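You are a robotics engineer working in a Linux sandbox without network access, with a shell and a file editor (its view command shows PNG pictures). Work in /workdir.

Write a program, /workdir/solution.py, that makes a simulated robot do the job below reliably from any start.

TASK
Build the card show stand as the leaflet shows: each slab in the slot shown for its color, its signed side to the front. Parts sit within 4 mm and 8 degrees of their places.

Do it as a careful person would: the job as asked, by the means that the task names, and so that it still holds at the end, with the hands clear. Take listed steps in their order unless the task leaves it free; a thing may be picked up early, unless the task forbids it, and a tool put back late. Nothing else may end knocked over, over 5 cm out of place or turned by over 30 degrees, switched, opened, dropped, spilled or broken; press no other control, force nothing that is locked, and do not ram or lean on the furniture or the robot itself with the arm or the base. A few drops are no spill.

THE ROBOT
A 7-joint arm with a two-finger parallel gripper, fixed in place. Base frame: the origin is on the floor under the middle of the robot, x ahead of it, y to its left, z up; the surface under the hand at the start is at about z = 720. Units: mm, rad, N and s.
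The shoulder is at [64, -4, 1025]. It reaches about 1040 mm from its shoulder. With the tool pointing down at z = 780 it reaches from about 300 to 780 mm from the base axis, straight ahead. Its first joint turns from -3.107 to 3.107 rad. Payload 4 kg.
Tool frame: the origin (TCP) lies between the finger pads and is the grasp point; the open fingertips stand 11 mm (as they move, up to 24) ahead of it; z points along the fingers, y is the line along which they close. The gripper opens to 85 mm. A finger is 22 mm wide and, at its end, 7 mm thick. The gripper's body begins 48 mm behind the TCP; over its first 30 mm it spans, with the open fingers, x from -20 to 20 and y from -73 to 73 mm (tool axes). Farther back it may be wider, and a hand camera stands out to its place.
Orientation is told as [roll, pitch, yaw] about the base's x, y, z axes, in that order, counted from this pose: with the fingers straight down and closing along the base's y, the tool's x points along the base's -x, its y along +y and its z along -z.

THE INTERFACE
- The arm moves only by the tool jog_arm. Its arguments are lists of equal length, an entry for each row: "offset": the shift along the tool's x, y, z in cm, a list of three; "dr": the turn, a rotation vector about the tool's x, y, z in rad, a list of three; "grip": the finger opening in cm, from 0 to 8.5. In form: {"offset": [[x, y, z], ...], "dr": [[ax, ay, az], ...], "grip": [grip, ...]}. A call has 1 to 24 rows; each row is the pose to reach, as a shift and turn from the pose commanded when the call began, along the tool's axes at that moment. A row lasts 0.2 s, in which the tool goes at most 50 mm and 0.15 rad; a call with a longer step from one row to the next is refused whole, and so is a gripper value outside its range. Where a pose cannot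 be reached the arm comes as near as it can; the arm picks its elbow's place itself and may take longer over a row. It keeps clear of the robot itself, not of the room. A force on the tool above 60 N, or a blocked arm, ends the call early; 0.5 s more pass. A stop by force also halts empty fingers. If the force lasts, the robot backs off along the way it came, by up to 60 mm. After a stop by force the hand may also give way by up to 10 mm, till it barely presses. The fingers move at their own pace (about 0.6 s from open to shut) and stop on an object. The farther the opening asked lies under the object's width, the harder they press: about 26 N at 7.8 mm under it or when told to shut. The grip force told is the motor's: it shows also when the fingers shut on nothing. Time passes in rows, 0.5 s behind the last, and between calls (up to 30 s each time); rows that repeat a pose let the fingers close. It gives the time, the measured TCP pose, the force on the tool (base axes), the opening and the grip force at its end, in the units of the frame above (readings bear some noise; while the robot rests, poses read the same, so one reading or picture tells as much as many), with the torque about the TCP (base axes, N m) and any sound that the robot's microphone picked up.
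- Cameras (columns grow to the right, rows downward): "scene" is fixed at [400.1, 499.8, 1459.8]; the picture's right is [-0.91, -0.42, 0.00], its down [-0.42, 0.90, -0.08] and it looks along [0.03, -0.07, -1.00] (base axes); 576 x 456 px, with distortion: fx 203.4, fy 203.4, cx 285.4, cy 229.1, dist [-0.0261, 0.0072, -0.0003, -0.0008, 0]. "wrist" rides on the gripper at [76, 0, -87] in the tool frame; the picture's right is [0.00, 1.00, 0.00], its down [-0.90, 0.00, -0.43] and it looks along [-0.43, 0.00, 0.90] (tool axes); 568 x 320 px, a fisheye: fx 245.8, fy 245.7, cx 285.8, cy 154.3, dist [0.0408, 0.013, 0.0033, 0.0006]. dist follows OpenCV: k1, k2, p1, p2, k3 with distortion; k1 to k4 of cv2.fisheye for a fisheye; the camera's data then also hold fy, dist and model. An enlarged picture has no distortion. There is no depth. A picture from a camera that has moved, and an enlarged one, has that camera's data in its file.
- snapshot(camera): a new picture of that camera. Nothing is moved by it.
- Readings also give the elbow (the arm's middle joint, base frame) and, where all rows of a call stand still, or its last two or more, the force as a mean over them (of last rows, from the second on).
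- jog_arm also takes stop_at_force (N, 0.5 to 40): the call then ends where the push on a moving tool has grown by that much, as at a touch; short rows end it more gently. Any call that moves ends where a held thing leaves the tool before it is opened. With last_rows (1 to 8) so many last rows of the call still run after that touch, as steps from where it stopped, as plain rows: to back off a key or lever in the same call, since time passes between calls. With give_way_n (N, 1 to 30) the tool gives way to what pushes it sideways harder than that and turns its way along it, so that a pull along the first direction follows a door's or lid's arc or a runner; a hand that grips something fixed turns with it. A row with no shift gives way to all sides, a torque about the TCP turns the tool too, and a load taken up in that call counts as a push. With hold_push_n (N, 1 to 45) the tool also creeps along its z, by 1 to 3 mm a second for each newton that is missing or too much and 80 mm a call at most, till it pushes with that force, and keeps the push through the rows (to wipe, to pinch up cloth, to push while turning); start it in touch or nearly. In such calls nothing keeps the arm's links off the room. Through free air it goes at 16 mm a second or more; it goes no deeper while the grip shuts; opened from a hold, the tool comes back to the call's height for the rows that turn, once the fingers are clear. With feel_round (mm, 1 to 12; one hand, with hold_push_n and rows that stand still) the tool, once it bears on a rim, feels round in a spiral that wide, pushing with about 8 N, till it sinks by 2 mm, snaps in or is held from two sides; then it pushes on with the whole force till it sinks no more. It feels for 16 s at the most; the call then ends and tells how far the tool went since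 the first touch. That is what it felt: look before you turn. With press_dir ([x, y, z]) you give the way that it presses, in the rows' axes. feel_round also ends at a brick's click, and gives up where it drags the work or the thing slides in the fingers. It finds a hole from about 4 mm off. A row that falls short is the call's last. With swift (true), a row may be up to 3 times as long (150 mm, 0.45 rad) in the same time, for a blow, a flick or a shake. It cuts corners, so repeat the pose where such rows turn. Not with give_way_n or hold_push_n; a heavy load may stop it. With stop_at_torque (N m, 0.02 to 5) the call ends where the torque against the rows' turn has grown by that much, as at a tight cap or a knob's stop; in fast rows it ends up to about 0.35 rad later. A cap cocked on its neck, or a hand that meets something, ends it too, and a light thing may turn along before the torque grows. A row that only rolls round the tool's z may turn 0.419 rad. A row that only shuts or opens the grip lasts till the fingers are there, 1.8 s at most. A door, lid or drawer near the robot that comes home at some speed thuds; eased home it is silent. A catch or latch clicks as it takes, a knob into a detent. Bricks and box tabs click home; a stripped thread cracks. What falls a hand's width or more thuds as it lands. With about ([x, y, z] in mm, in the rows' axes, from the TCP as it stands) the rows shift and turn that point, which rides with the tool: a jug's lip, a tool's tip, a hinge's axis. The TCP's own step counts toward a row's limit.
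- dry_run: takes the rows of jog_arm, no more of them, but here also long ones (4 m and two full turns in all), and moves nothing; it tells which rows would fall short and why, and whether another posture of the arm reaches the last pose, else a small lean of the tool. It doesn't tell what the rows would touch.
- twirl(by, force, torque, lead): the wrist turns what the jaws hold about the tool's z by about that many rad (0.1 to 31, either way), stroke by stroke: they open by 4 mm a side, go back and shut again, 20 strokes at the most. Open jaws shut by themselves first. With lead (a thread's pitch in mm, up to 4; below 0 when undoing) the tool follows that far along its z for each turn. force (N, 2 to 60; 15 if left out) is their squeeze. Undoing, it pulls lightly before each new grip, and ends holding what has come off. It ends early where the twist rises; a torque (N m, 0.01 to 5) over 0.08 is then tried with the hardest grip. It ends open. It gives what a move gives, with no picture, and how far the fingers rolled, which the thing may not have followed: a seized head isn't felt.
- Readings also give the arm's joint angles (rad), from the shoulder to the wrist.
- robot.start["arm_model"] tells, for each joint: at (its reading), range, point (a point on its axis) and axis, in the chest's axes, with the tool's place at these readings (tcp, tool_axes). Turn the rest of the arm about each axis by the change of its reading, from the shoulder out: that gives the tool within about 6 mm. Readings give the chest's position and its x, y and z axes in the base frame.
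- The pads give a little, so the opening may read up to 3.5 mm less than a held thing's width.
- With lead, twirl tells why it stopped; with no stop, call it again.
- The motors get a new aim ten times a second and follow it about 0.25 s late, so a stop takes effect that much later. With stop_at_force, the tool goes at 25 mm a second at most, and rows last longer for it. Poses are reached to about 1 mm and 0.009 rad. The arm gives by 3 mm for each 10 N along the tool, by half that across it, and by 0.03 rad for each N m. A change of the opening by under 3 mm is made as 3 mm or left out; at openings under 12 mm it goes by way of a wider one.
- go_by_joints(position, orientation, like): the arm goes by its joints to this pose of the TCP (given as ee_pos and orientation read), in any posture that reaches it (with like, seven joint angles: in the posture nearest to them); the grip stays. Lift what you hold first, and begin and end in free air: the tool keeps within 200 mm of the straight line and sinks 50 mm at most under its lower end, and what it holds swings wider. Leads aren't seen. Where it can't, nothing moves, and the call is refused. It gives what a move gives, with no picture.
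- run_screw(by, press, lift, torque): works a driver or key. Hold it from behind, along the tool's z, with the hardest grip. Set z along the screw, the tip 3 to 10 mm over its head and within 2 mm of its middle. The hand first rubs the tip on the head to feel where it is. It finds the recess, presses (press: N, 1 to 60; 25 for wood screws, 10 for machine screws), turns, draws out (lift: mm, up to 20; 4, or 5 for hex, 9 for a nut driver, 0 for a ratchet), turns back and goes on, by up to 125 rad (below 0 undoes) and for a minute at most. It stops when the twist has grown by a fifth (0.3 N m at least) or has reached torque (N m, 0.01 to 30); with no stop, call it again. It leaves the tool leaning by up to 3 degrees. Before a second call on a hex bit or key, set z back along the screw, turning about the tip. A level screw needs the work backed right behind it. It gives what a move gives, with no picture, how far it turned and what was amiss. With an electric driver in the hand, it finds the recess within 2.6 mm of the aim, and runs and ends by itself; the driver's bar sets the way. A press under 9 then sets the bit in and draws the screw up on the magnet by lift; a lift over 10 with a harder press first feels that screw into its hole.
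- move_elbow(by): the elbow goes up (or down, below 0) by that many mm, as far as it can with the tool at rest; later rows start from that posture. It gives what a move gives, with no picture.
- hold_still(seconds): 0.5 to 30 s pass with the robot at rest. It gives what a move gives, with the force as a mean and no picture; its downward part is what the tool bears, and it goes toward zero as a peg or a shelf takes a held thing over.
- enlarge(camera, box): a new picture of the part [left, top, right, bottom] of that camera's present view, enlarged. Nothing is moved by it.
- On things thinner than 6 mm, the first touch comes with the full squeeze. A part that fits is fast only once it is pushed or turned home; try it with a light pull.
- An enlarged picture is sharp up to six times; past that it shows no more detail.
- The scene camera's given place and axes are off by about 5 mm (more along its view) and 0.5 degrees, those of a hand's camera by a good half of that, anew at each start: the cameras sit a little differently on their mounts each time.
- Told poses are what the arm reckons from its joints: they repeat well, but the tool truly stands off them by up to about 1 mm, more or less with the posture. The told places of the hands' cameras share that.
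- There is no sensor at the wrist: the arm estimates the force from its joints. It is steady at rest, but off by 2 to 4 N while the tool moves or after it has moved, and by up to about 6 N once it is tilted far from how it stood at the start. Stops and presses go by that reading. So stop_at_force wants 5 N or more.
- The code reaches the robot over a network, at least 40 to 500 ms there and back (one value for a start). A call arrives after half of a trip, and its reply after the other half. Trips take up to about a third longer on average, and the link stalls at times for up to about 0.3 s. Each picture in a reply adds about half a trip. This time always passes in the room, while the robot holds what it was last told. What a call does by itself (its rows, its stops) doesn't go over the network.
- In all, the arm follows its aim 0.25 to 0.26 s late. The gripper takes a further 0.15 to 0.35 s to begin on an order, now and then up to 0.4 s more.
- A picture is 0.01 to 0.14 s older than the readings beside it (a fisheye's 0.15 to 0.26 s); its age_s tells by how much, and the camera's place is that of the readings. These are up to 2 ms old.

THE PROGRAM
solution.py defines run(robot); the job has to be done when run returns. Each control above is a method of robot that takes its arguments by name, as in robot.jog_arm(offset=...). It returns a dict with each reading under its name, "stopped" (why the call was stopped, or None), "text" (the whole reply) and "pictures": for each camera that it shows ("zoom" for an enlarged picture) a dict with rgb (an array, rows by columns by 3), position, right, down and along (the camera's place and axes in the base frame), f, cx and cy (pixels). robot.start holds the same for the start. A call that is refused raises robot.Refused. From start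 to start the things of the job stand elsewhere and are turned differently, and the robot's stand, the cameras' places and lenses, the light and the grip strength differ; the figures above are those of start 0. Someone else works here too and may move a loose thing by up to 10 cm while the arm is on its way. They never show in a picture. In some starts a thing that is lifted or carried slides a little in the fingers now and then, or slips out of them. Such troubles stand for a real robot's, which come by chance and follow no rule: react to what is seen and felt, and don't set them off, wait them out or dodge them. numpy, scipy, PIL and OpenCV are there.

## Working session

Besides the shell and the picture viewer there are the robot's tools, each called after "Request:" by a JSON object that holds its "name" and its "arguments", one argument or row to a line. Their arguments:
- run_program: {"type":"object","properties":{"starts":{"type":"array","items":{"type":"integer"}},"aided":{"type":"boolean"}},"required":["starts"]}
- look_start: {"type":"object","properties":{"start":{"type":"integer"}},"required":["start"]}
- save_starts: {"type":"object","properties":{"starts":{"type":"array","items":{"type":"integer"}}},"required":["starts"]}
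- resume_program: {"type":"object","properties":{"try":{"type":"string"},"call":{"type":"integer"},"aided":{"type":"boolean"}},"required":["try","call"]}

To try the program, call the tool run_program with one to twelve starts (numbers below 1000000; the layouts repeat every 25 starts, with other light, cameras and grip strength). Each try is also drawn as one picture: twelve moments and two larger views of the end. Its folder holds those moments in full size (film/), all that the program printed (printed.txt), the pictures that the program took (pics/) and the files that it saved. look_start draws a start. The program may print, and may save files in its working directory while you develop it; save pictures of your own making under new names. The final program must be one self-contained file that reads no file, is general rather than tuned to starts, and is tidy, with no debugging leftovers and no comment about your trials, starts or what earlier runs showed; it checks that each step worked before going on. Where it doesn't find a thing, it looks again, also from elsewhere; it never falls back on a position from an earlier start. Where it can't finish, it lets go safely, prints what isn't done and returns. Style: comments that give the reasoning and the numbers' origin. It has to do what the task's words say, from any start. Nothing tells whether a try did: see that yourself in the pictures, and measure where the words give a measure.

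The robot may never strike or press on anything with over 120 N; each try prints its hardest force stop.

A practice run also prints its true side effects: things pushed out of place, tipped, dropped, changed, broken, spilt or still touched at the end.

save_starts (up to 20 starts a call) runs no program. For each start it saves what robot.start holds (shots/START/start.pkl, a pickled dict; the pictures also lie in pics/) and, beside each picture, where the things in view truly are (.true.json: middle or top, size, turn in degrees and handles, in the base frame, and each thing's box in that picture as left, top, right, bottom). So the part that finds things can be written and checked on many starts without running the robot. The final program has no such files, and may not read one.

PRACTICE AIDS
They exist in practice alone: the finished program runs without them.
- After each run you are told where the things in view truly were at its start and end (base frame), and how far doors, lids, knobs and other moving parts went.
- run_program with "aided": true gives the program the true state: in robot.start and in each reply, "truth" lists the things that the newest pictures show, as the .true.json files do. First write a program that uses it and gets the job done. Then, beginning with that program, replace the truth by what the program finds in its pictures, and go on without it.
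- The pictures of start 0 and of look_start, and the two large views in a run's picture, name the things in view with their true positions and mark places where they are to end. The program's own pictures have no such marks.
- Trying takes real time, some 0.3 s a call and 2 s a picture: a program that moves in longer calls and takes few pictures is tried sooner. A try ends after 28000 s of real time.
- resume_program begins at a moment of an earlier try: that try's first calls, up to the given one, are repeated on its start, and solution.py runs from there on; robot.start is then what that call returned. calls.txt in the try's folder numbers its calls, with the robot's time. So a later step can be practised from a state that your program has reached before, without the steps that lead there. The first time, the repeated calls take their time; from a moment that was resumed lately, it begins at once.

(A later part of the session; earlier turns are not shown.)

```bash
cd /workdir && cat src/d_motion.py
```

```text
# ----------------------------------------------------------------------------
# What the arm can reach, and paths
# ----------------------------------------------------------------------------
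SHOULDER = np.array([60.0, 0.0, 1025.0])      # these four follow from the arm's model
UPPER_ARM, FOREARM, WRIST = 421.0, 314.0, 309.0
DOWN = frame(turn=Y * np.pi)                  # the tool at orientation [0, 0, 0]
HIGH = 1080.0                                 # over the finished stand (1002), with 50 mm to sink


class Trouble(Exception):
    """A step has not worked out. The part is then looked for and tried anew."""


def tool_at(at, yaw=0.0, tilt=0.0):
    """The tool pointing down with its camera opposite the heading `yaw`.

    The tilt is about the closing line; above 0 the camera looks more steeply down.
    """
    return frame(at, Z * yaw) @ DOWN @ frame(turn=Y * tilt)


def elbow_for(tool):
    """The elbow's highest place for this pose of the tool, its axis, and the wrist's place."""
    way = put(tool, -Z * WRIST) - SHOULDER
    lift = np.arccos(np.clip((UPPER_ARM ** 2 + way @ way - FOREARM ** 2) / (2 * UPPER_ARM * norm(way)), -1, 1))
    axis = unit(np.cross(Z, way))
    upper_arm = UPPER_ARM * (np.cos(lift) * unit(way) + np.sin(lift) * np.cross(unit(way), axis))
    return SHOULDER + upper_arm, axis, SHOULDER + way


def posture(tool):
    """With the elbow up: shoulder to wrist in mm, the wrist's bend, and joints 7 and 5."""
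    elbow, elbow_axis, wrist = elbow_for(tool)
    far, forearm = norm(wrist - SHOULDER), unit(wrist - elbow)
    # The wrist bends backward rather than turn round.
    hinge = np.cross(forearm, tool[:3, 2])
    hinge *= 1 if hinge @ elbow_axis > 0 else -1
    return (far, np.arccos(forearm @ tool[:3, 2]), wrap(heading(hinge @ tool[:3, :3]) + np.pi / 2),
            np.arctan2(hinge @ np.cross(elbow_axis, forearm), hinge @ elbow_axis))


def excess(tool):
    """Below 0 the pose is in easy reach; at 1 the arm is stretched or its wrist bent right in.

    The wrist reaches 735 mm and bends by 2.04 rad.
    """
    far, bend = posture(tool)[:2]
    return max((far - 718) / 10, (bend - 1.9) / 0.07)


def reachable(tool):
    """The elbow folds to 243 mm, and the last joint ends at 3.05 rad."""
    far, _, roll, _ = posture(tool)
    return excess(tool) <= 1 and far > 270 and abs(roll) < 3.02


def within_reach(tool, tip, allowed):
    """The pose, leaned toward the robot about the tip (tool axes) till its excess is allowed."""
    if excess(tool) <= allowed:
        return tool
    about = put(tool, tip)
    axis = unit(np.cross(about - SHOULDER, put(tool, -Z * WRIST) - SHOULDER))
    low, high = 0.0, 1.0
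    for _ in range(10):
        lean = (low + high) / 2
        low, high = (lean, high) if excess(turned(tool, axis * lean, about)) > allowed else (low, lean)
    return turned(tool, axis * high, about)


def straight(tool, tip, shift):
    """The way from a pose on which the tip makes this shift, as a function of 0 to 1."""
    allowed = max(excess(tool), 0)
    return lambda share: within_reach(shifted(tool, shift * share), tip, allowed)


def column(tool, tip, rise):
    return straight(tool, tip, Z * rise)


def stretch(way, start, end):
    return lambda share: way(start + (end - start) * share)


def swing(a, b, tip, joints):
    """The way from a to b on an arc round the robot, as a function of 0 to 1.

    The hand turns that way round on which the last joint does not meet its stop.
    """
    def numbers(tool):
        lean = np.cross(-Z, tool[:3, 2])
        lean = unit(lean) * np.arctan2(norm(lean), -tool[2, 2])
        x, y, z = put(tool, tip) - SHOULDER
        yaw = heading(-(frame(turn=-lean) @ tool)[:3, 0])
        return np.array([np.hypot(x, y), np.arctan2(y, x), z, yaw, *lean])

    first, change = numbers(a), numbers(b) - numbers(a)
    # Joints 5 and 7 together twist the hand, and joint 3 takes over some of it.
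    now = joints[6] + joints[4] + 0.5 * joints[2]
    now += wrap(sum(posture(a)[2:]) - now)
    expected = sum(posture(b)[2:]) - now + change[1]
    change[3] = expected + wrap(change[3] - expected)
    allowed = max(excess(a), excess(b), 0)

    def way(share):
        radius, bearing, z, yaw, *lean = first + change * share
        at = SHOULDER + [radius * np.cos(bearing), radius * np.sin(bearing), z]
        return within_reach(frame(at, lean) @ tool_at((0, 0, 0), yaw) @ frame(-tip), tip, allowed)
    return way


def line(a, b):
    return lambda share: between(a, b, share)


def stride(a, b, shift, turn):
    """The step from a to b as a multiple of the allowed shift or turn."""
    step = inv(a) @ b
    return max(norm(step[:3, 3]) / shift, norm(turn_of(step)) / turn)


def samples(way, shift=10.0, turn=0.06, eased=False):
    """Poses along a way, no farther apart than this. Eased, they start and end slowly."""
    count = max(1, int(np.ceil(stride(way(0), way(1), shift, turn))))
    while True:
        shares = np.linspace(0, 1, count + 1)
        if eased:
            speed = np.minimum(1, np.minimum(np.arange(count) + 1, count - np.arange(count)) / 2.5)
            shares = np.r_[0, np.cumsum(speed)] / speed.sum()
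        poses = [way(share) for share in shares]
        worst = max(stride(p, q, shift, turn) for p, q in zip(poses, poses[1:]))
        if worst <= 1:
            return poses
        if count > 400:
            raise Trouble("no smooth path")
        count = int(count * min(worst, 2)) + 1


def route(start, goal, moving, tip, room, joints):
    """Up, across and down, at the lowest height that passes everything by 25 mm."""
    heights = np.array([put(pose, tip)[2] for pose in (start, goal)])
    height = heights.max()
    margin = 25.0
    while height < 1300:
        up, down = column(start, tip, height - heights[0]), column(goal, tip, height - heights[1])
        across = swing(up(1), down(1), tip, joints)
        if all(moving.at(pose).gap(room, margin) >= margin for pose in samples(across, 25, 0.15)):
            return [up, across, stretch(down, 1, 0)]
        height += 15
    raise Trouble("no clear path")


# ----------------------------------------------------------------------------
# The arm
# ----------------------------------------------------------------------------
class Arm:
    """Moves the tool. Rows count from the pose last commanded, so that pose is kept here."""

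    def __init__(self, robot):
        self.robot = robot
        self.read(robot.start)
        self.aim, self.opening = self.pose, min(self.width, FULL_OPEN)
        camera = robot.start["pictures"]["wrist"]
        axes = np.array([camera["right"], camera["down"], camera["along"]], float).T
        self.mount = inv(self.pose) @ frame(camera["position"], Rotation.from_matrix(axes).as_rotvec())
        self.gain, self.model, self.stuck = None, robot.start["arm_model"], False

    def read(self, reply):
        turn = Rotation.from_euler("xyz", reply["orientation"]).as_rotvec()
        self.pose = frame(reply["ee_pos"], turn) @ DOWN
        self.width, self.force = reply["width"], np.array(reply["force"], float)
        self.joints, self.elbow = reply["joint angles"], reply["elbow"]
        self.stopped, self.fell_short = reply["stopped"], "out of reach" in reply["text"]

    def call(self, control, **arguments):
        try:
            return getattr(self.robot, control)(**arguments)
        except self.robot.Refused as refusal:
            raise Trouble(f"{control} was refused ({refusal})") from refusal

    def rows(self, poses):
        steps, turns = inv(self.aim) @ np.array(poses), [0 * Z]
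        for turn in map(turn_of, steps):
            # Past half a turn, the rotation vector has to grow on rather than flip.
            turns.append(min(turn, turn - 2 * np.pi * unit(turn), key=lambda t: norm(t - turns[-1])))
        return {"offset": (steps[:, :3, 3] / 10).tolist(), "dr": np.array(turns[1:]).tolist(),
                "grip": [self.opening / 10] * len(steps)}

    def can_go(self, *ways):
        """Asks the robot whether it can follow the ways from its present posture.

        A forearm that has turned over (joint 5) leaves the wrist little room, so that never does.
        """
        if self.stuck or abs(self.joints[4]) > 2.2:
            return False
        poses = [pose for way in ways for pose in samples(way, 60.0, 0.3)[1:]]
        try:
            reply = self.call("dry_run", **self.rows(poses[::-(1 + len(poses) // 24)][::-1]))
        except Trouble:
            return False
        return not re.search(r"row \d", str(reply.get("would fall short")))

    def follow(self, poses, rest=2, **options):
        """Runs through the poses and rests at the last. False if the call was cut short."""
        poses = list(poses) + [poses[-1]] * rest
        # At most 20 rows, so that no call turns by more than half a turn.
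        for part in np.array_split(np.array(poses), 1 + (len(poses) - 1) // 20):
            rows = self.rows(part)
            self.read(self.call("jog_arm", **rows, **options))
            turning = norm(rows["dr"], axis=1).max() > 0.004
            self.aim = part[-1]
            if self.stopped or stride(self.aim, self.pose, 6.0, 0.035) > (1 if self.fell_short else 4):
                self.aim = self.pose if turning else shifted(self.aim, (self.pose - self.aim)[:3, 3])
                if "left the tool" in (self.stopped or ""):
                    raise Trouble("the part slipped out of the fingers")
                return False
        return True

    def go(self, *ways):
        """Follows the ways through free air, at 200 mm/s at most."""
        poses = [self.aim] + [pose for way in ways if stride(way(0), way(1), 0.02, 1e-4) > 1
                              for pose in samples(way, 40.0, 0.14, eased=True)[1:]]
        if len(poses) == 1 or self.follow(poses[1:]):
            return
        why, self.stuck = self.stopped or "out of reach", not self.stopped
        if self.stuck:
            # From a joint's stop, the one sure way is back.
            passed = poses[:1 + np.argmin([stride(pose, self.pose, 40.0, 0.14) for pose in poses])]
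            self.follow(samples(line(self.aim, passed[-1]), 40.0, 0.14) + passed[::-1])
        raise Trouble(f"a move was cut short ({why})")

    def raise_elbow(self):
        """As the hand turns, the elbow swings out and sinks, toward the things on the table."""
        sunk = elbow_for(self.aim)[0][2] - self.elbow[2]
        if sunk > 40:
            self.read(self.call("move_elbow", by=float(sunk - 10)))

    def tool_for(self, joints):
        """The tool's pose at these joint angles, by the arm's model."""
        model = self.model
        tool = frame(model["tcp"], Rotation.from_matrix(np.transpose(model["tool_axes"])).as_rotvec())
        for angle, at, axis, point in list(zip(joints, model["at"], model["axis"], model["point"]))[::-1]:
            tool = turned(tool, np.multiply(axis, angle - at), point)
        return shifted(tool, SHOULDER * Z)

    def untwist(self, tip):
        """Takes up the plain posture, with the elbow up and the tool down, high over the table.

        The forearm and the hand turn back while the wrist is straight, so that nothing swings wide.
        """
        rise = max(HIGH - put(self.aim, tip)[2], 0)
        self.follow(samples(column(self.aim, tip, rise), 30.0, 0.1))
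        bearing, (*_, forearm, bend, roll) = heading(self.aim[:3, 3]), self.joints
        plain = tool_at((380 * np.cos(bearing), 380 * np.sin(bearing), HIGH), bearing + np.pi) @ frame(-tip)
        straightened = np.array([bearing, 0, 0, 2, forearm, np.copysign(0.15, bend), roll])
        stops = [(self.tool_for(joints), joints) for joints in (
            (straightened + self.joints) / 2, straightened, np.array([bearing, 0, 0, 2, 0, 0.15, 0]))]
        for tool, joints in stops + [(plain, np.array([bearing, 0.1, 0, 1.5, 0, 1.5, 0]))]:
            angles = Rotation.from_matrix((tool @ inv(DOWN))[:3, :3]).as_euler("xyz")
            self.read(self.call("go_by_joints", position=tool[:3, 3].tolist(), orientation=angles.tolist(),
                                like=joints.tolist()))
            self.aim = self.pose
        self.stuck = False

    def feel(self, way, force, step=5.0):
        """Follows a way slowly. False if it met that much force."""
        return self.follow(samples(way, step, 0.03)[1:], rest=1, stop_at_force=force)

    def settle(self, tip, at):
        """Brings the tip (tool axes) onto a point, by shifts alone.

        The wrist's joints stick by up to 0.005 rad, so small turns would not be followed.
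        """
        for _ in range(3):
            miss = at - put(self.pose, tip)
            if norm(miss[:2]) < 0.25 and abs(miss[2]) < 0.6:
                break
            self.follow([shifted(self.aim, miss * 0.9)], rest=1)

    def grip(self, opening):
        self.opening = float(np.clip(opening, 0, FULL_OPEN))
        self.follow([self.aim], rest=1)

    def look(self, points=None, box=None):
        """An enlarged picture from the hand camera: of a box, or of these points."""
        if box is None:
            seen = put(inv(self.pose @ self.mount), points)
            off = np.hypot(seen[:, 0], seen[:, 1])[:, None] + 1e-9
            pixels = seen[:, :2] / off * np.arctan2(off, seen[:, 2:]) * 250 + [286, 154]
            # Beyond this frame an enlargement is stretched too much to be of use.
            pixels = np.clip(pixels, [110, 8], [460, 312])
            low, high = pixels.min(0) - 8, pixels.max(0) + 8
            size = np.clip((high - low).max(), 90, 318)
            low = np.clip((low + high - size) / 2, 0, np.array([567, 319]) - size)
            box = [*low, *(low + size)]
        picture = self.call("enlarge", camera="wrist", box=[int(v) for v in box])["pictures"]["zoom"]
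        return View(picture, self.mount, self.pose, self.width, self.gain)
```

```bash
cd /workdir && cat src/e_plan.py
```

```text
# ----------------------------------------------------------------------------
# Choosing grasps and ways to put a part in. A grasp is the tool's pose in the
# part's axes. Each choice has a cost, and the least wins.
# ----------------------------------------------------------------------------
LOOK_RISE = 65.0          # from this far above a grasp the fingers are clear of the part
LIFT_OUT = 28.0           # the rack's slots, the deepest, hold 22 mm
HOVER = 10.0              # over a joint's mouth for the last look
STRADDLE = 12.0           # the opening that leaves a slab free but within 1.2 degrees
LEAST_GAP = 3.0           # the hand's model is good to about 2 mm
PAD_HALF, PAD_LONG = 11.0, 37.5


def fingertip(width):
    return Z * linkage(width)[0]


def width_of(shape, grasp):
    """How wide a part is between the fingers."""
    return 2 * shape.half[np.abs(grasp[:3, 1]).argmax()]


def by_faces(shape, grasp):
    return shape.kind == "slab" and bool(width_of(shape, grasp) < STRADDLE)


def strain(*tools):
    """A cost for coming near the arm's limits; infinite beyond them, or with the hand near level."""
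    if not all(tool[2, 2] < -0.4 and reachable(tool) for tool in tools):
        return np.inf
    far, bend, roll, _ = np.abs([posture(tool) for tool in tools]).T
    # A nearly straight wrist has to swing far for a small turn of the hand.
    over = [(far - 700) / 80, (330 - far) / 100, 2 * (bend - 1.8), 0.5 - bend, 2 * (roll - 2.7)]
    return np.maximum(over, 0).max(1).sum()


def tightest(way, moving, room, enough=8.0, too_little=-np.inf):
    """The least gap along a way between a solid (tool axes) and the room or the table."""
    least = enough
    for pose in samples(way, 12.0, 0.1):
        solid = moving.at(pose)
        least = min(least, solid.gap(room, max(least, 1)), solid.dots()[:, 2].min() - TABLE)
        if least < too_little:
            break
    return least


def squeeze(room, *sweeps):
    """A cost for passing closer than 8 mm on these (way, solid); infinite under LEAST_GAP."""
    least = 8.0
    for way, moving in sweeps:
        least = tightest(way, moving, room, least, LEAST_GAP)
        if least < LEAST_GAP:
            return np.inf
    return 0.08 * (8 - least)


def cheapest(options):
    """Of (rough cost, function that gives a further cost and a result), the best cost and result.

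    The further cost takes long to work out, so it is asked for only where it can matter.
    """
    best = (np.inf, None)
    for rough, work_out in sorted(options, key=lambda option: option[0]):
        if rough >= best[0]:
            break
        cost, result = work_out()
        if rough + cost < best[0]:
            best = (rough + cost, result)
    return best


def standing_grasps(shape):
    """Grasps from above on an upright part. Tilts are for reach and to pass other parts."""
    # How far the fingertips reach down over the part. Deep holds are the safest,
    # shallow ones lift the knuckles over its neighbours.
    overlaps = {"post": {36: 0, 29: 0.1}, "slab": {36: 0, CAP: 0.04, 20: 0.12, 14: 0.35},
                "rail": {18: 0, 15: 0.12, 12: 0.3, 9: 0.5}}[shape.kind]
    top, pads = shape.core[2] + shape.half[2], fingertip(2 * shape.half[1]) - 12 * Z
    yaws = np.arange(0, 4, 1 if shape.kind == "post" else 2) * np.pi / 2
    for (overlap, cost), yaw, tilt in itertools.product(overlaps.items(), yaws, np.arange(-7, 8) / 10):
        # With the camera tilted too steeply over the part, its foot is out of sight.
        yield (cost + abs(tilt) + 1.5 * max(0, tilt - 0.25),
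               tool_at(Z * (top - overlap + 12), yaw, tilt) @ frame(-pads))


def fallen_grasps(shape, pose):
    """Grasps all over a part that lies or leans in any way.

    The hand tilts by up to 1 rad, as it has to share the turn that stands the part up.
    """
    slab = shape.kind == "slab"
    middle, half = (shape.middle, shape.high - shape.middle) if slab else (shape.core, shape.half)
    down = -pose[2, :3]
    pad = np.array(list(itertools.product(np.arange(0.5 - PAD_HALF, PAD_HALF), [0],
                                          np.arange(0.5 - PAD_LONG, 0))))     # square millimetres
    for across, closing in enumerate(np.eye(3)):
        if 2 * half[across] > FULL_OPEN or abs(down[across]) > 0.75:
            continue
        inward = unit(down - closing * down[across])
        sites = itertools.product(*([0] if k == across or h < 16 else
                                    np.linspace(12 - h, h - 12, 3 + 2 * int(h // 45))
                                    for k, h in enumerate(half)))
        for site, side, tilt in itertools.product(sites, (closing, -closing), np.arange(-5, 6) / 5):
            # The pads' lowest corner stays off what the part lies on; by little for a flat slab.
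            below = ((half - np.sign(inward) * site) / (np.abs(inward) + 1e-6)).min()
            for sink in {min(below - (0.7 if below < 5 else 2.5), most) for most in (20, 10, 2)}:
                tips = frame(middle + site + inward * (sink - PAD_HALF * abs(np.sin(tilt))))
                tips[:3, :3] = np.c_[np.cross(side, inward), side, inward]
                tips = tips @ frame(turn=Y * tilt)
                touching = put(tips, pad) - middle
                touching = touching[np.all(np.abs(touching) < half, axis=1)]
                if len(touching) >= 25:
                    # A small patch far from the part's middle lets it swivel.
                    lever = norm(touching.mean(0)) * (3 if shape.kind == "rail" else 1)
                    yield (0.5 * abs(tilt) + (6 + 0.04 * lever) / np.sqrt(len(touching)),
                           tips @ frame(-fingertip(2 * half[across])))


class Placing:
    """A way to put a held part in a seat: turned by `spin` and leaning to the front by `roll`.

    The rows of the stand are 58 mm apart and the hand's knuckles stand out by 62 mm,
    so a part in front of a higher one has to go in leaning.
    """

    def __init__(self, shape, seat, spin, roll, grasp):
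        self.shape, self.seat, self.spin, self.roll = shape, seat, spin, roll
        # A leaning part goes in only as far as the play of its joint allows (0.8 mm in a
        # rail's holes, 1.5 mm in a slot). It slides down the rest when it is let go.
        play = 1.1 if shape.kind == "slab" else 0.8
        self.depth = min(seat.depth, CHAMFER + play / (abs(roll) + 1e-9))
        self.guided, self.last_roll = by_faces(shape, grasp), 0.0
        self.opening = (STRADDLE if self.guided else
                        min(width_of(shape, grasp) + (4 if roll else 14), FULL_OPEN))

    def pose(self, depth):
        """The part's pose when it is this deep in its joint (below 0: over it)."""
        target = self.seat.pose()
        pose = shifted(target, Z * (self.seat.depth - depth))
        about = put(pose, self.shape.tip + Z * max(depth, 0) / 2)
        return turned(pose, target[:3, 0] * self.roll, about) @ self.spin

    def parting(self, grasp):
        """The tool's pose from which it goes straight up after letting go.

        A slab left leaning by over 2.5 degrees would fall against the side of its slot. So
        the parted fingers slide up to its last 7 mm and guide its top over the slot.
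        """
        if not self.guided:
            return self.pose(self.depth) @ grasp
        target = self.seat.pose()
        tool, top = target @ self.spin @ grasp, put(target, Z * (SLAB_HIGH - 7))
        tool = shifted(tool, Z * (top - put(tool, fingertip(STRADDLE)))[2])
        # It rests on the finger toward which it leans, 2.75 mm off their middle.
        tool = shifted(tool, target[:3, 1] * np.clip(45 * self.roll, -1.8, 1.8))
        return turned(tool, target[:3, 0] * self.last_roll, top)


def placings(part, seats, grasp, room):
    """The options for putting a part that is held like this in a seat, for `cheapest`."""
    shape, tip = part.shape, put(inv(grasp), part.shape.tip)

    def work_out(placing, inside, hover):
        opened = hand(placing.opening)
        loaded = hand(width_of(shape, grasp)) + shape.solid.at(inv(grasp))
        # On a plain top the fingertips come nearer to it than to anything else.
        inside = shifted(inside, Z * LEAST_GAP * (not placing.depth))
        cost = squeeze(room, (line(inside, hover), opened))
        if cost == np.inf:
            return cost, None
        best = (np.inf, 0.0)
        for placing.last_roll in (0, 0.09, -0.09, 0.17) if placing.guided else [0]:
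            parting = placing.parting(grasp) if placing.guided else inside
            more = abs(placing.last_roll) + strain(parting)
            if more < best[0]:
                more += squeeze(room, (line(inside, parting), opened),
                                (column(parting, fingertip(placing.opening), 110), opened))
                best = min(best, (more, placing.last_roll))
        placing.last_roll = best[1]
        # A neighbour right under the camera hides the slot.
        hidden = room.hides(put(hover, CAMERA_AT), put(hover, tip[None]) + Z * 5)[0]
        return max(cost, best[0], squeeze(room, (column(hover, tip, 160), loaded))) + 0.4 * hidden, placing

    for seat in seats:
        rolls = [0]
        if seat is part.seat:
            # Only a hold by its faces leaves room for a slab's neighbour and can guide it.
            rolls = {"post": [0], "rail": [0, 0.04, -0.04, 0.14, 0.17, 0.2],
                     "slab": [0, 0.04, -0.04, 0.06, 0.08, -0.08, 0.11] * by_faces(shape, grasp)}[shape.kind]
        for spin in seat.turns:
            for roll in rolls if (seat.pose() @ spin @ grasp)[2, 2] < -0.4 else []:
                placing = Placing(shape, seat, spin, roll, grasp)
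                inside, hover = placing.pose(placing.depth) @ grasp, placing.pose(-HOVER) @ grasp
                rough = seat.cost + 3 * abs(roll) + strain(inside, hover)
                if rough < np.inf:
                    yield rough, functools.partial(work_out, placing, inside, hover)


def plain_seats(shape, lyings, tops, room):
    """Free places on these tops where a part can lie so that it is easy to take again."""
    seats = []
    for lying, yaw in itertools.product(lyings, np.arange(12) * np.pi / 6):
        options = []
        for top, x, y in itertools.product(tops, (-70, 0, 70), (-50, 0, 50)):
            place = frame((x, y, 0), Z * yaw) @ lying @ frame(-shape.middle)
            dots = put(place, shape.solid.dots())
            if np.any(np.abs([x, y]) + 0.35 * np.ptp(dots[:, :2], axis=0) > top.shape.half[:2]):
                continue
            seat = Seat(top, shifted(place, -Z * dots[:, 2].min()), symmetries(shape))
            pose = seat.pose()
            # A post or slab that lies is next taken at a slant from its top end, a rail from above.
            if shape.kind == "rail":
                tool = min((tool_at(put(pose, shape.middle) + Z * 25, heading(pose[:3, 1]) + a)
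                            for a in (-np.pi / 2, np.pi / 2)), key=strain)
            else:
                at = put(pose, Z * (shape.high[2] - 30)) + Z * 20
                tool = tool_at(at, heading(pose[:3, 2]), 0.8) @ frame(-Z * 12)
            seat.cost = strain(tool) + norm([x, y]) / 300

            def work_out(seat=seat, pose=pose, tool=tool):
                free = shape.solid.at(shifted(pose, Z * 12)).gap(room) > 11
                return squeeze(room, (column(tool, Z * 12, 100), hand(FULL_OPEN))) if free else np.inf, seat
            options.append((seat.cost, work_out))
        seats.append(cheapest(options)[1])
    return [seat for seat in seats if seat]


def sideways(pose):
    """Level directions: those along a part's own axes, and twelve more."""
    own = [sign * unit(axis * (X + Y)) for axis in pose[:3, :3].T if abs(axis[2]) < 0.7 for sign in (1, -1)]
    return own + [spin[:3, 0] for spin in spins(12)]


def way_out(part, room):
    """The shifts that free a part, and the least gap as it rises from there.

    A part in a hole comes out along its own axis; one under a rail has to come out sideways.
    The shifts are None for a part that is hemmed in.
    """
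    pose, solid = part.pose, part.shape.solid
    lifts = [[way * LIFT_OUT] for way in [pose[:3, 2]] * upright(pose) + [Z]]
    slides = [[Z * rise, (side + Z * slope) * far] for far, rise, slope, side
              in itertools.product((20, 45, 80, 120), (4, 0.5), (1, 0), sideways(pose))]
    touching = min(tightest(line(pose, pose), solid, room), 0) - 1.5
    for shifts in lifts + slides:
        stops = [shifted(pose, by) for by in np.cumsum([0 * Z] + shifts, axis=0)]
        if all(tightest(line(a, b), solid, room, 1) > touching for a, b in zip(stops, stops[1:])):
            gap = tightest(line(stops[-1], shifted(stops[-1], Z * 280)), solid, room)
            if gap > -1.5:
                return shifts, gap
    return None, 0.0


Grip = collections.namedtuple("Grip", "grasp opening approach shifts")


def plan_grip(part, seat_lists, room, failed):
    """The grip that serves best both where the part is and where it goes; None if none does.

    seat_lists yields lists of seats, the most useful first. Tool poses near those in
    `failed` cost more, so that a new attempt differs from the last.
    """
    shape, pose = part.shape, part.pose
    shifts, gap = way_out(part, room)
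    grasps = list(standing_grasps(shape)) if upright(pose) else []

    def pick_up(grasp):
        tool, width, tip = pose @ grasp, width_of(shape, grasp), put(inv(grasp), shape.tip)
        # The fingertips come nearer to what the part lies on than to anything else.
        raised, freed = shifted(tool, Z * LEAST_GAP), shifted(tool, sum(shifts))
        for (more, play), (extra, approach) in itertools.product(
                ((0, 20), (0.3, 8)), ((0, Z * LOOK_RISE), (0.3, -tool[:3, 2] * 90))):
            opening = min(width + play, FULL_OPEN)
            opened, inward = hand(opening), straight(raised, fingertip(opening), approach)
            cost = squeeze(room, (inward, opened), (column(inward(1), fingertip(opening), 65), opened))
            if cost < np.inf and tightest(inward, opened, part.solid(), 1) > 0.5:
                rising = column(freed, tip, 130)
                cost += squeeze(room, (line(raised, freed), hand(width)), (rising, hand(width)))
                if tightest(rising, shape.solid.at(inv(grasp)), room) < min(gap - 1, LEAST_GAP):
                    break
                return cost + more + extra, Grip(grasp, opening, approach, shifts)
        return np.inf, None

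    def work_out(grasp, options):
        key = grasp.tobytes()
        if key not in picks:
            picks[key] = pick_up(grasp)
        cost, grip = picks[key]
        if cost < np.inf:
            cost += cheapest(options)[0] - min(option[0] for option in options)
        return cost, grip

    def choices(grasps, seats):
        for cost, grasp in grasps:
            tool = pose @ grasp
            cost += strain(tool, shifted(tool, sum(shifts)))
            options = list(placings(part, seats, grasp, room)) if cost < np.inf else []
            if options:
                cost += 0.7 * sum(stride(tool, other, 15, 0.3) < 1 for other in failed)
                yield cost + min(option[0] for option in options), functools.partial(work_out, grasp, options)

    picks = {}
    for seats in seat_lists if shifts else []:
        for some in (grasps, fallen_grasps(shape, pose)):
            grip = cheapest(choices(some, seats))[1]
            if grip:
                return grip
    return None


def plan_push(part, room, failed):
    """How the shut fingers can push a part that can't be gripped nearer and into the open.

    Returns the tool's poses behind the part and at the end of the push, or None.
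    """
    shape, pose, solid, shut = part.shape, part.pose, part.solid(), hand(0)
    middle, half = put(pose, shape.middle), shape.high - shape.middle
    aims = put(pose, shape.middle + 0.6 * np.vstack([0 * half, np.diag(half)[half > 16], -np.diag(half)[half > 16]]))
    # Between the things that stand on the table there is surely table.
    table = cv2.convexHull(np.vstack([room.dots(), solid.dots()])[:, :2].astype(np.float32))

    def work_out(first, last):
        # The fingertips come nearer to what the part lies on than to anything else.
        start, end = shifted(first, Z * LEAST_GAP), shifted(last, Z * LEAST_GAP)
        down = column(start, fingertip(0), 150)
        cost = squeeze(room, (line(end, start), shut), (down, shut))
        return cost if cost == np.inf or tightest(down, shut, solid, 2) > 1 else np.inf, (first, last)

    def touches(shift):
        behind, along = middle - shift * 1000, unit(shift)
        for spot in behind + (aims - behind) * solid.depth(behind, aims)[:, None]:
            # A push beside the part's middle turns it more than it shifts it.
            cost = norm(np.cross(spot - middle, along)) / 60
            spot = np.r_[spot[:2], max(spot[2] - 8, solid.dots()[:, 2].min() + 1.5)] - along * 18
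            for yaw, tilt in itertools.product(heading(along) + np.arange(8) * np.pi / 4, np.arange(-3, 4) / 3):
                first = tool_at(spot, yaw, tilt) @ frame(X * PAD_HALF * np.sign(tilt) - fingertip(0))
                last = shifted(first, shift + along * 8)
                again = sum(stride(first, other, 15, 0.6) < 1 for other in failed)
                yield (cost + again + 0.5 * abs(tilt) + strain(first, last),
                       functools.partial(work_out, first, last))

    options = []
    for side, far in itertools.product(sideways(pose), (40, 90)):
        shift = side * far
        if cv2.pointPolygonTest(table, tuple((middle + shift)[:2]), True) > 20:
            jam = -min(tightest(line(shifted(pose, Z * 3), shifted(pose, shift + Z * 3)), shape.solid, room), 0)
            above = solid.dots()[::10] + shift + Z * np.array([45, 90, 135])[:, None, None]
            cramped = 45 - min(room.distance(above.reshape(-1, 3)).min(), 45)
            remote = max(norm((middle + shift)[:2]) - 650, 0)
            options.append((jam / 3 + cramped / 20 + remote / 40 + far / 300,
                            lambda shift=shift: cheapest(touches(shift))))
    return cheapest(options)[1]
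```

```bash
cd /workdir && head -380 src/f_build.py
```

```text
# ----------------------------------------------------------------------------
# Keeping track of where everything is
# ----------------------------------------------------------------------------
WIDE = (126, 0, 445, 319)         # the largest square of the hand camera's picture


def camera_at(eye, yaw, tilt):
    """The tool's pose that brings the camera there."""
    tool = tool_at((0, 0, 0), yaw, tilt)
    return shifted(tool, eye - put(tool, CAMERA_AT))


def facing(point, distance, yaw, tilt):
    """The tool's pose that has a point in the middle of the picture's free upper part."""
    sight = tool_at((0, 0, 0), yaw, tilt)[:3, :3] @ unit(np.array([-0.17, 0, 1]))
    return camera_at(point - sight * distance, yaw, tilt)


def best_fit(*fits):
    return max(fits, key=lambda f: f[1])


def leanings(shape, pose):
    """Where a part that stands in a slot may be: a slab may lean by 0.1 rad either way."""
    if shape.kind != "slab" or not upright(pose):
        return [pose]
    return [frame(pose[:3, 3], Z * heading(pose[:3, 0])) @ frame(turn=X * a)
            for a in np.linspace(-0.1, 0.1, 9)]


class Bench:
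    """The arm and the things round it, with all the looking that they take."""

    def __init__(self, robot):
        self.arm = Arm(robot)
        self.base, self.parts = kit()
        self.rack, self.foam = Part("rack", rack_shape()), Part("foam", foam_shape())
        self.held, self.grasp = None, None
        self.calibrated = False

    def known(self, *leaving_out):
        """All things whose place is known, but for the one in the hand."""
        return [part for part in [self.base, self.rack, self.foam] + self.parts
                if part.pose is not None and part is not self.held and part not in leaving_out]

    def room(self, *leaving_out):
        return sum((part.solid() for part in self.known(*leaving_out)), Solid())

    def load(self):
        """The held part in the tool's axes."""
        return self.held.shape.solid.at(inv(self.grasp)) if self.held else Solid()

    def tip(self):
        """The point that leads the way, in the tool's axes."""
        return put(inv(self.grasp), self.held.shape.tip) if self.held else fingertip(self.arm.opening)

    def hiding(self, view, *leaving_out):
        return self.room(*leaving_out) + self.load().at(view.tool)

    def stand(self):
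        """The wooden parts that are built so far, and their shape as a whole."""
        members = [p for p in [self.base] + self.parts if p.built and p.shape.kind != "slab"]
        return members, assembly([(p.shape, inv(self.base.pose) @ p.pose) for p in members])

    def move_stand(self, pose):
        move = pose @ inv(self.base.pose)
        for part in [self.base] + [p for p in self.parts if p.built]:
            part.pose = move @ part.pose

    def cross_to(self, goal):
        """Goes up and across to over a pose. Returns the way down to it."""
        arm, tip = self.arm, self.tip()
        moving = hand(arm.width if self.held else arm.opening) + self.load()
        ways = route(arm.aim, goal, moving, tip, self.room(), arm.joints)
        if not arm.can_go(*ways):
            arm.untwist(tip)
            ways = route(arm.aim, goal, moving, tip, self.room(), arm.joints)
            if not arm.can_go(*ways):
                raise Trouble("a pose is out of reach")
        arm.go(*ways[:2])
        arm.raise_elbow()
        return ways[2]

    def travel(self, goal):
        self.arm.go(self.cross_to(within_reach(goal, self.tip(), 1)))

    # --- looking round -------------------------------------------------------
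    def sweep(self, bearings, side):
        """Pictures of the table within reach, from above everything on it (leaflet: 985)."""
        if abs(bearings[-1] - np.degrees(heading(self.arm.pose[:3, 3]))) < np.ptp(bearings) / 2:
            bearings = bearings[::-1]
        views = []
        for bearing in np.radians(bearings):
            eye = np.array([620 * np.cos(bearing), 620 * np.sin(bearing), 1185])
            self.travel(camera_at(eye, bearing + np.pi + side * np.pi / 2, 0.2))
            views.append(self.arm.look(box=WIDE))
        if self.arm.gain is None:
            self.arm.gain = np.median([view.balance() for view in views], axis=0)
        for view in views:
            view.gain = self.arm.gain
        return views

    def viewpoints(self, points, count, room, normal=None):
        """Tool poses that see these points from different sides, each as freely as can be.

        With a normal, the points are on a plate, either face of which is to be seen.
        """
        middle, options = points.mean(0), []
        for yaw, tilt, far in itertools.product(np.arange(16) * np.pi / 8,
                                                (-0.5, -0.15, 0.17, 0.5, 0.85, 1.1), (300, 400)):
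            tool = facing(middle, far, yaw, tilt)
            sight = unit(middle - put(tool, CAMERA_AT))
            squareness = 1 if normal is None else abs(sight @ normal)
            if squareness > 0.4 and strain(tool) < np.inf and hand(FULL_OPEN).at(tool).gap(room) >= 30:
                hidden = room.hides(put(tool, CAMERA_AT), points).mean()
                options.append((strain(tool) + 1.5 * hidden + far / 500 - min(squareness, 0.65), sight, tool))
        chosen = []
        while options and len(chosen) < count:
            chosen.append(min(options, key=lambda o: o[0] - min(
                [0.7] + [norm(o[1] - other[1]) for other in chosen])))
            options = [o for o in options if norm(o[1] - chosen[-1][1]) > 0.25]
        return [tool for _, _, tool in chosen]

    def look_from(self, tool, points):
        self.arm.opening = FULL_OPEN
        self.travel(tool)
        return self.arm.look((points[:, None] + 30 * np.array([X, Y, -X, -Y])).reshape(-1, 3))

    def views_round(self, points, count, room):
        tools = sorted(self.viewpoints(points, count, room), key=lambda tool: posture(tool)[2])
        return [self.look_from(tool, points) for tool in tools]

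    def find_stand(self, views):
        """Finds the base, with what is built on it. Returns whether it was found."""
        if self.base.pose is None:
            found = find(views, self.base.shape, Solid())
            self.base.pose = found[0] if found else None
            return bool(found)
        members, stand = self.stand()
        others = self.room(*members)
        pose = fit(views, stand, self.base.pose, resting(3, 0.02, 0.2), others, reach=4)[0]
        good, total = borne_out(views, stand, pose, others)
        found = [pose] if good > 0.6 * total else find(views, stand, Solid(), 1, pose[:3, 3])
        if found:
            self.move_stand(found[0])
        return bool(found)

    def calibrate(self):
        """Finds how the hand camera really sits, from the base's edges seen from six sides.

        Its told pose is out by some 3 mm and 0.3 degrees, far more than the joints' play.
        """
        base, views, poses = self.base, [], []
        first = np.sign(posture(self.arm.pose)[2])
        for turn, tilt in ((2.2, 0.2), (1.1, 0.2), (0, -0.25), (0, 0.55), (-1.1, 0.0), (-2.2, 0.2)):
            middle = base.pose[:3, 3]
            self.travel(facing(middle, 340, heading(middle) + np.pi + first * turn, tilt))
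            view = self.arm.look(base.solid().dots())
            pose = climb(view, base.shape, base.pose, resting(12, 0.06, 0))[0]
            pose, mark = fit([view], base.shape, pose, [4, 4, 4, 0.01, 0.01, 0.02])
            if mark < 0.7:
                raise Trouble("the base is not where it was")
            views.append(view)
            poses.append(pose)
        seen = [Sighting(view, base.shape, pose, Solid(), 1.0) for view, pose in zip(views, poses)]

        def misses(values):
            mount, pose = frame(values[:3], values[3:6]), base.pose @ frame(values[6:9], values[9:12])
            return np.concatenate([s.misses(pose, shifted(s.view.pose @ mount, slack))
                                   for s, slack in zip(seen, values[12:].reshape(-1, 3))])

        # Unknowns: the mount, the base's pose, and the arm's own error at each view.
        prior = np.r_[[4] * 3, [0.01] * 3, 6, 6, 1.5, 0.002, 0.002, 0.03, [0.25] * 3 * len(views)]
        values = np.zeros(len(prior))
        for tolerance in (30, 3, 0.7):
            values = solve(misses, seen, prior, values, tolerance)
        if np.abs(values[12:]).max() > 1.5 or np.median(np.abs(misses(values))) > 0.3:
            raise Trouble("the views of the base do not agree")
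        self.arm.mount = self.arm.mount @ frame(values[:3], values[3:6])
        base.pose = base.pose @ frame(values[6:9], values[9:12])
        self.calibrated = True

    def forget(self, part):
        part.pose, part.built = None, False

    def check_parts(self, views):
        """Forgets the places of those things that the pictures do not show there."""
        for part in self.known(self.base)[::-1]:
            if not any(other.built and part in other.needs for other in self.parts):
                # A knock may leave the posts leaning in their holes, with all that they bear.
                sways = (0, 0.03, -0.03, 0.06, -0.06) if part.built else [0]
                if not any(self.still_there(part, views, sway) for sway in sways):
                    self.forget(part)

    def still_there(self, part, views, sway):
        shape, others = part.shape, self.room(part)
        pose = turned(part.pose, self.base.pose[:3, 0] * sway, [*part.pose[:2, 3], BASE_TOP])
        prior = resting(0.5 if part.built else 1.5, 0.01, 0.2)
        pose = best_fit(*(fit(views, shape, guess, prior, others)
                          for guess in (leanings(shape, pose) if part.built else [pose])))[0]
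        good, total = borne_out(views, shape, pose, others, False)
        if shape.kind == "slab" and total > 25 and good > 0.45 * total and not sway:
            part.pose = pose
        return total <= 25 or good > 0.45 * total

    def find_standing(self, views):
        """Looks for missing parts that stand as in the kit, and for the blocks that bear them."""
        lost = [part for part in self.parts if part.pose is None]
        for shape in dict.fromkeys(part.shape for part in lost):
            alike = [part for part in lost if part.shape is shape]
            # The nearer one first: it would be in the way of the other.
            found = find(views, shape, self.room(), len(alike))
            for part, pose in zip(alike, sorted(found, key=lambda pose: norm(pose[:2, 3]))):
                part.pose, part.side_known = pose, shape.kind != "slab"
        for tray in (self.rack, self.foam):
            places = [part.pose[:3, 3] for part in self.parts if part.pose is not None and not part.built
                      and (part.shape.kind == "slab") == (tray is self.rack)]
            if tray.pose is None:
                found = find(views, tray.shape, self.room(), 1, np.median(places, 0) if places else None)
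                tray.pose = found[0] if found else None

    def find_fallen(self, part, views, around):
        """Looks for a part that may lie in any way: first in these views, then from close by."""
        shape, room, wrong = part.shape, self.room(), Solid()
        alike = sum((p.solid() for p in self.known() if p.shape.colour == shape.colour), Solid())
        holes = sum((Solid(p.shape.holes).at(p.pose) for p in self.known()), Solid())
        for _ in range(2):
            pose, mark = hunt(views, shape, room + wrong, alike, holes, around, 450)
            if mark < 0.2:
                return
            close = self.views_round(shape.solid.at(pose).dots()[::8], 4, room)
            middle = put(pose, shape.core)
            pose, mark = hunt(close, shape, room, alike, holes, middle, 160, [pose])
            if mark > 0.5:
                part.pose, part.side_known = pose, shape.kind != "slab"
                return self.read_label(part, close)
            wrong += Solid([(frame(middle), (50, 50, 25))])

    def read_label(self, part, views):
        """Names a slab's pose so that its signed side is -y, if the views tell."""
        if part.pose is not None and not part.side_known:
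            votes = sum(signed_side(view, part.shape, part.pose, self.room(part)) for view in views)
            part.side_known = votes != 0
            if votes < 0:
                part.pose = part.pose @ frame(turn=Z * np.pi)

    def look_for_label(self, part):
        """Looks at a slab's faces, to learn which is signed; the other slabs are read on the way."""
        def cap(slab):
            return put(slab.pose, slab.shape.core + np.outer([-26, 0, 26], X) - Z * 5)

        if part.pose is None or part.side_known:
            return
        for tool in self.viewpoints(cap(part), 3, self.room(part), part.pose[:3, 1]):
            unread = [slab for slab in self.known() if not slab.side_known
                      and norm(slab.pose[:3, 3] - part.pose[:3, 3]) < 200]
            view = self.look_from(tool, np.vstack([cap(slab) for slab in unread]))
            for slab in unread:
                self.read_label(slab, [view])
            if part.side_known:
                return

    def note_built(self, part):
        """Counts a part as built if it sits in its joint, the right way round."""
        if part.pose is not None and part.side_known and all(p.built for p in part.needs):
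            for turn in part.seat.turns:
                off = part.offset(part.pose @ turn)
                if norm(off[:3, 3]) < 3 and norm(turn_of(off)) < 0.14:
                    part.pose, part.built = part.pose @ turn, True

    def survey(self, around):
        """Finds the stand and all parts; where one is missing, looks again from elsewhere.

        around: where a missing part is most likely to be.
        """
        views, stand_found = [], False
        self.arm.opening = FULL_OPEN
        for bearings, side in ((np.arange(0, 76, 15), 1), (np.arange(-22, 100, 15), -1)):
            views += self.sweep(bearings, side)
            if not stand_found:
                stand_found = self.find_stand(views)
                if not stand_found:
                    continue
                if not self.calibrated:
                    self.calibrate()
                for view in views:
                    view.pose = view.tool @ self.arm.mount
                self.check_parts(views)
            self.find_standing(views)
            for part in self.parts:
                if part.pose is None and (around is not None or side < 0):
                    self.find_fallen(part, views, self.base.pose[:3, 3] if around is None else around)
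            if all(part.pose is not None for part in self.parts):
                break
        if not stand_found:
            raise Trouble("the base is not to be seen")
        for part in self.parts:
            self.look_for_label(part)
            self.note_built(part)

    # --- looking closely -----------------------------------------------------
    def see_loose(self, part):
        """Measures a part that is about to be picked up. Returns whether it had shifted."""
        shape, before = part.shape, part.pose
        view, others, prior = self.arm.look(part.solid().dots()), self.room(part), resting(2.5, 0.05, 0.3)
        pose, mark = fit([view], shape, before, prior, others, reach=3.0)
        if mark < 0.92:
            near = [climb(view, shape, before, resting(12, 0.2, 0), others)[0]]
            pose, mark = best_fit((pose, mark), *(fit([view], shape, guess, prior, others)
                                                  for guess in near + leanings(shape, before)))
        if mark < 0.6:
            self.forget(part)
            raise Trouble(f"the {part.name} is not where it was")
        part.pose = pose
        return stride(before, pose, 5.0, 0.07) > 1

    def see_stand(self, view):
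        """Measures the stand anew: the arm's reckoning changes a little with its posture."""
        members, stand = self.stand()
        others, pose = self.hiding(view, *members), self.base.pose
        if len(visible(view, stand, pose, others)[0]) < 20:
            return
        pose, mark = fit([view], stand, pose, resting(1.5, 0.008, 0.4), others)
        if mark < 0.7:
            near = climb(view, stand, self.base.pose, resting(15, 0.1, 0), others)[0]
            pose, mark = best_fit((pose, mark), fit([view], stand, near, resting(2, 0.02), others))
        if mark < 0.55:
            raise Trouble("the stand is not where it was")
        self.move_stand(pose)

    def see_held(self, view):
        """Measures how the part sits in the fingers. Returns whether it has slid.

        Seen end-on, its pitch is hard to tell. But its weight can only draw it downward
        between the pads, so that way is searched first.
        """
        shape, others, pose = self.held.shape, self.room(), view.tool @ inv(self.grasp)
        pivot = self.grasp @ frame(fingertip(self.arm.width) - Z * 8)
        down = unit(-view.tool[2, :3] * (X + Z))
        tries = []
        for slide in np.arange(0, 28, 1.5):
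            prior = [*np.hypot([0.12, 0.3, 0.12], down * (1.5 if slide else 0.3)), 0.001, 0.001, 0.002]
            found, mark = fit([view], shape, shifted(pose, view.tool[:3, :3] @ down * slide),
                              prior, others, pivot, 1.2)
            tries.append((found, mark - 0.04 * (slide > 0) - 0.002 * slide))
            if slide == 0 and mark > 0.88:
                break
        found, mark = best_fit(*tries)
        if mark < 0.7:
            # It may have swivelled, or be held by so little that it leans between the pads.
            loose = [2, 0.3, 2, 0.01, 0.03, 0.002]
            near = [climb(view, shape, start, spread, others, pivot)[0] for start, spread in (
                (pose, [20, 0, 20, 0, 0.3, 0]), (found, [3, 0, 5, 0.06, 0.08, 0]), (pose, [2, 0, 2, 0, 0.8, 0]))]
            free, better = best_fit(*(fit([view], shape, guess, loose, others, pivot) for guess in near))
            if better > mark + 0.1:
                found, mark = free, better - 0.1
        if mark < 0.55:
            raise Trouble(f"the {self.held.name} is not in the hand as it was")
        self.grasp = inv(found) @ view.tool
        return stride(pose, found, 2.0, 0.02) > 1

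    def see_joint(self, seat, *more_points):
        """One picture of the held part and its seat, so that the camera's errors cancel.

        Returns whether either had shifted.
        """
        before, carrier = seat.pose(), seat.carrier
        around = put(before, self.held.shape.tip + Z * seat.depth) + 55 * np.array([X, Y, -X, -Y])
        view = self.arm.look(np.vstack([put(self.arm.pose, self.load().dots()), around, *more_points]))
        slid = self.see_held(view)
        if carrier.built:
            self.see_stand(view)
        if carrier is not self.base and seat.depth:
            prior = resting(0.4, 0.003, 0.3) if carrier.built else resting(1.5, 0.01, 0.3)
            carrier.pose = fit([view], carrier.shape, carrier.pose, prior, self.hiding(view, carrier),
                               reach=1.5 if carrier.built else 2.5)[0]
        return slid or stride(before, seat.pose(), 3.0, 0.02) > 1
```

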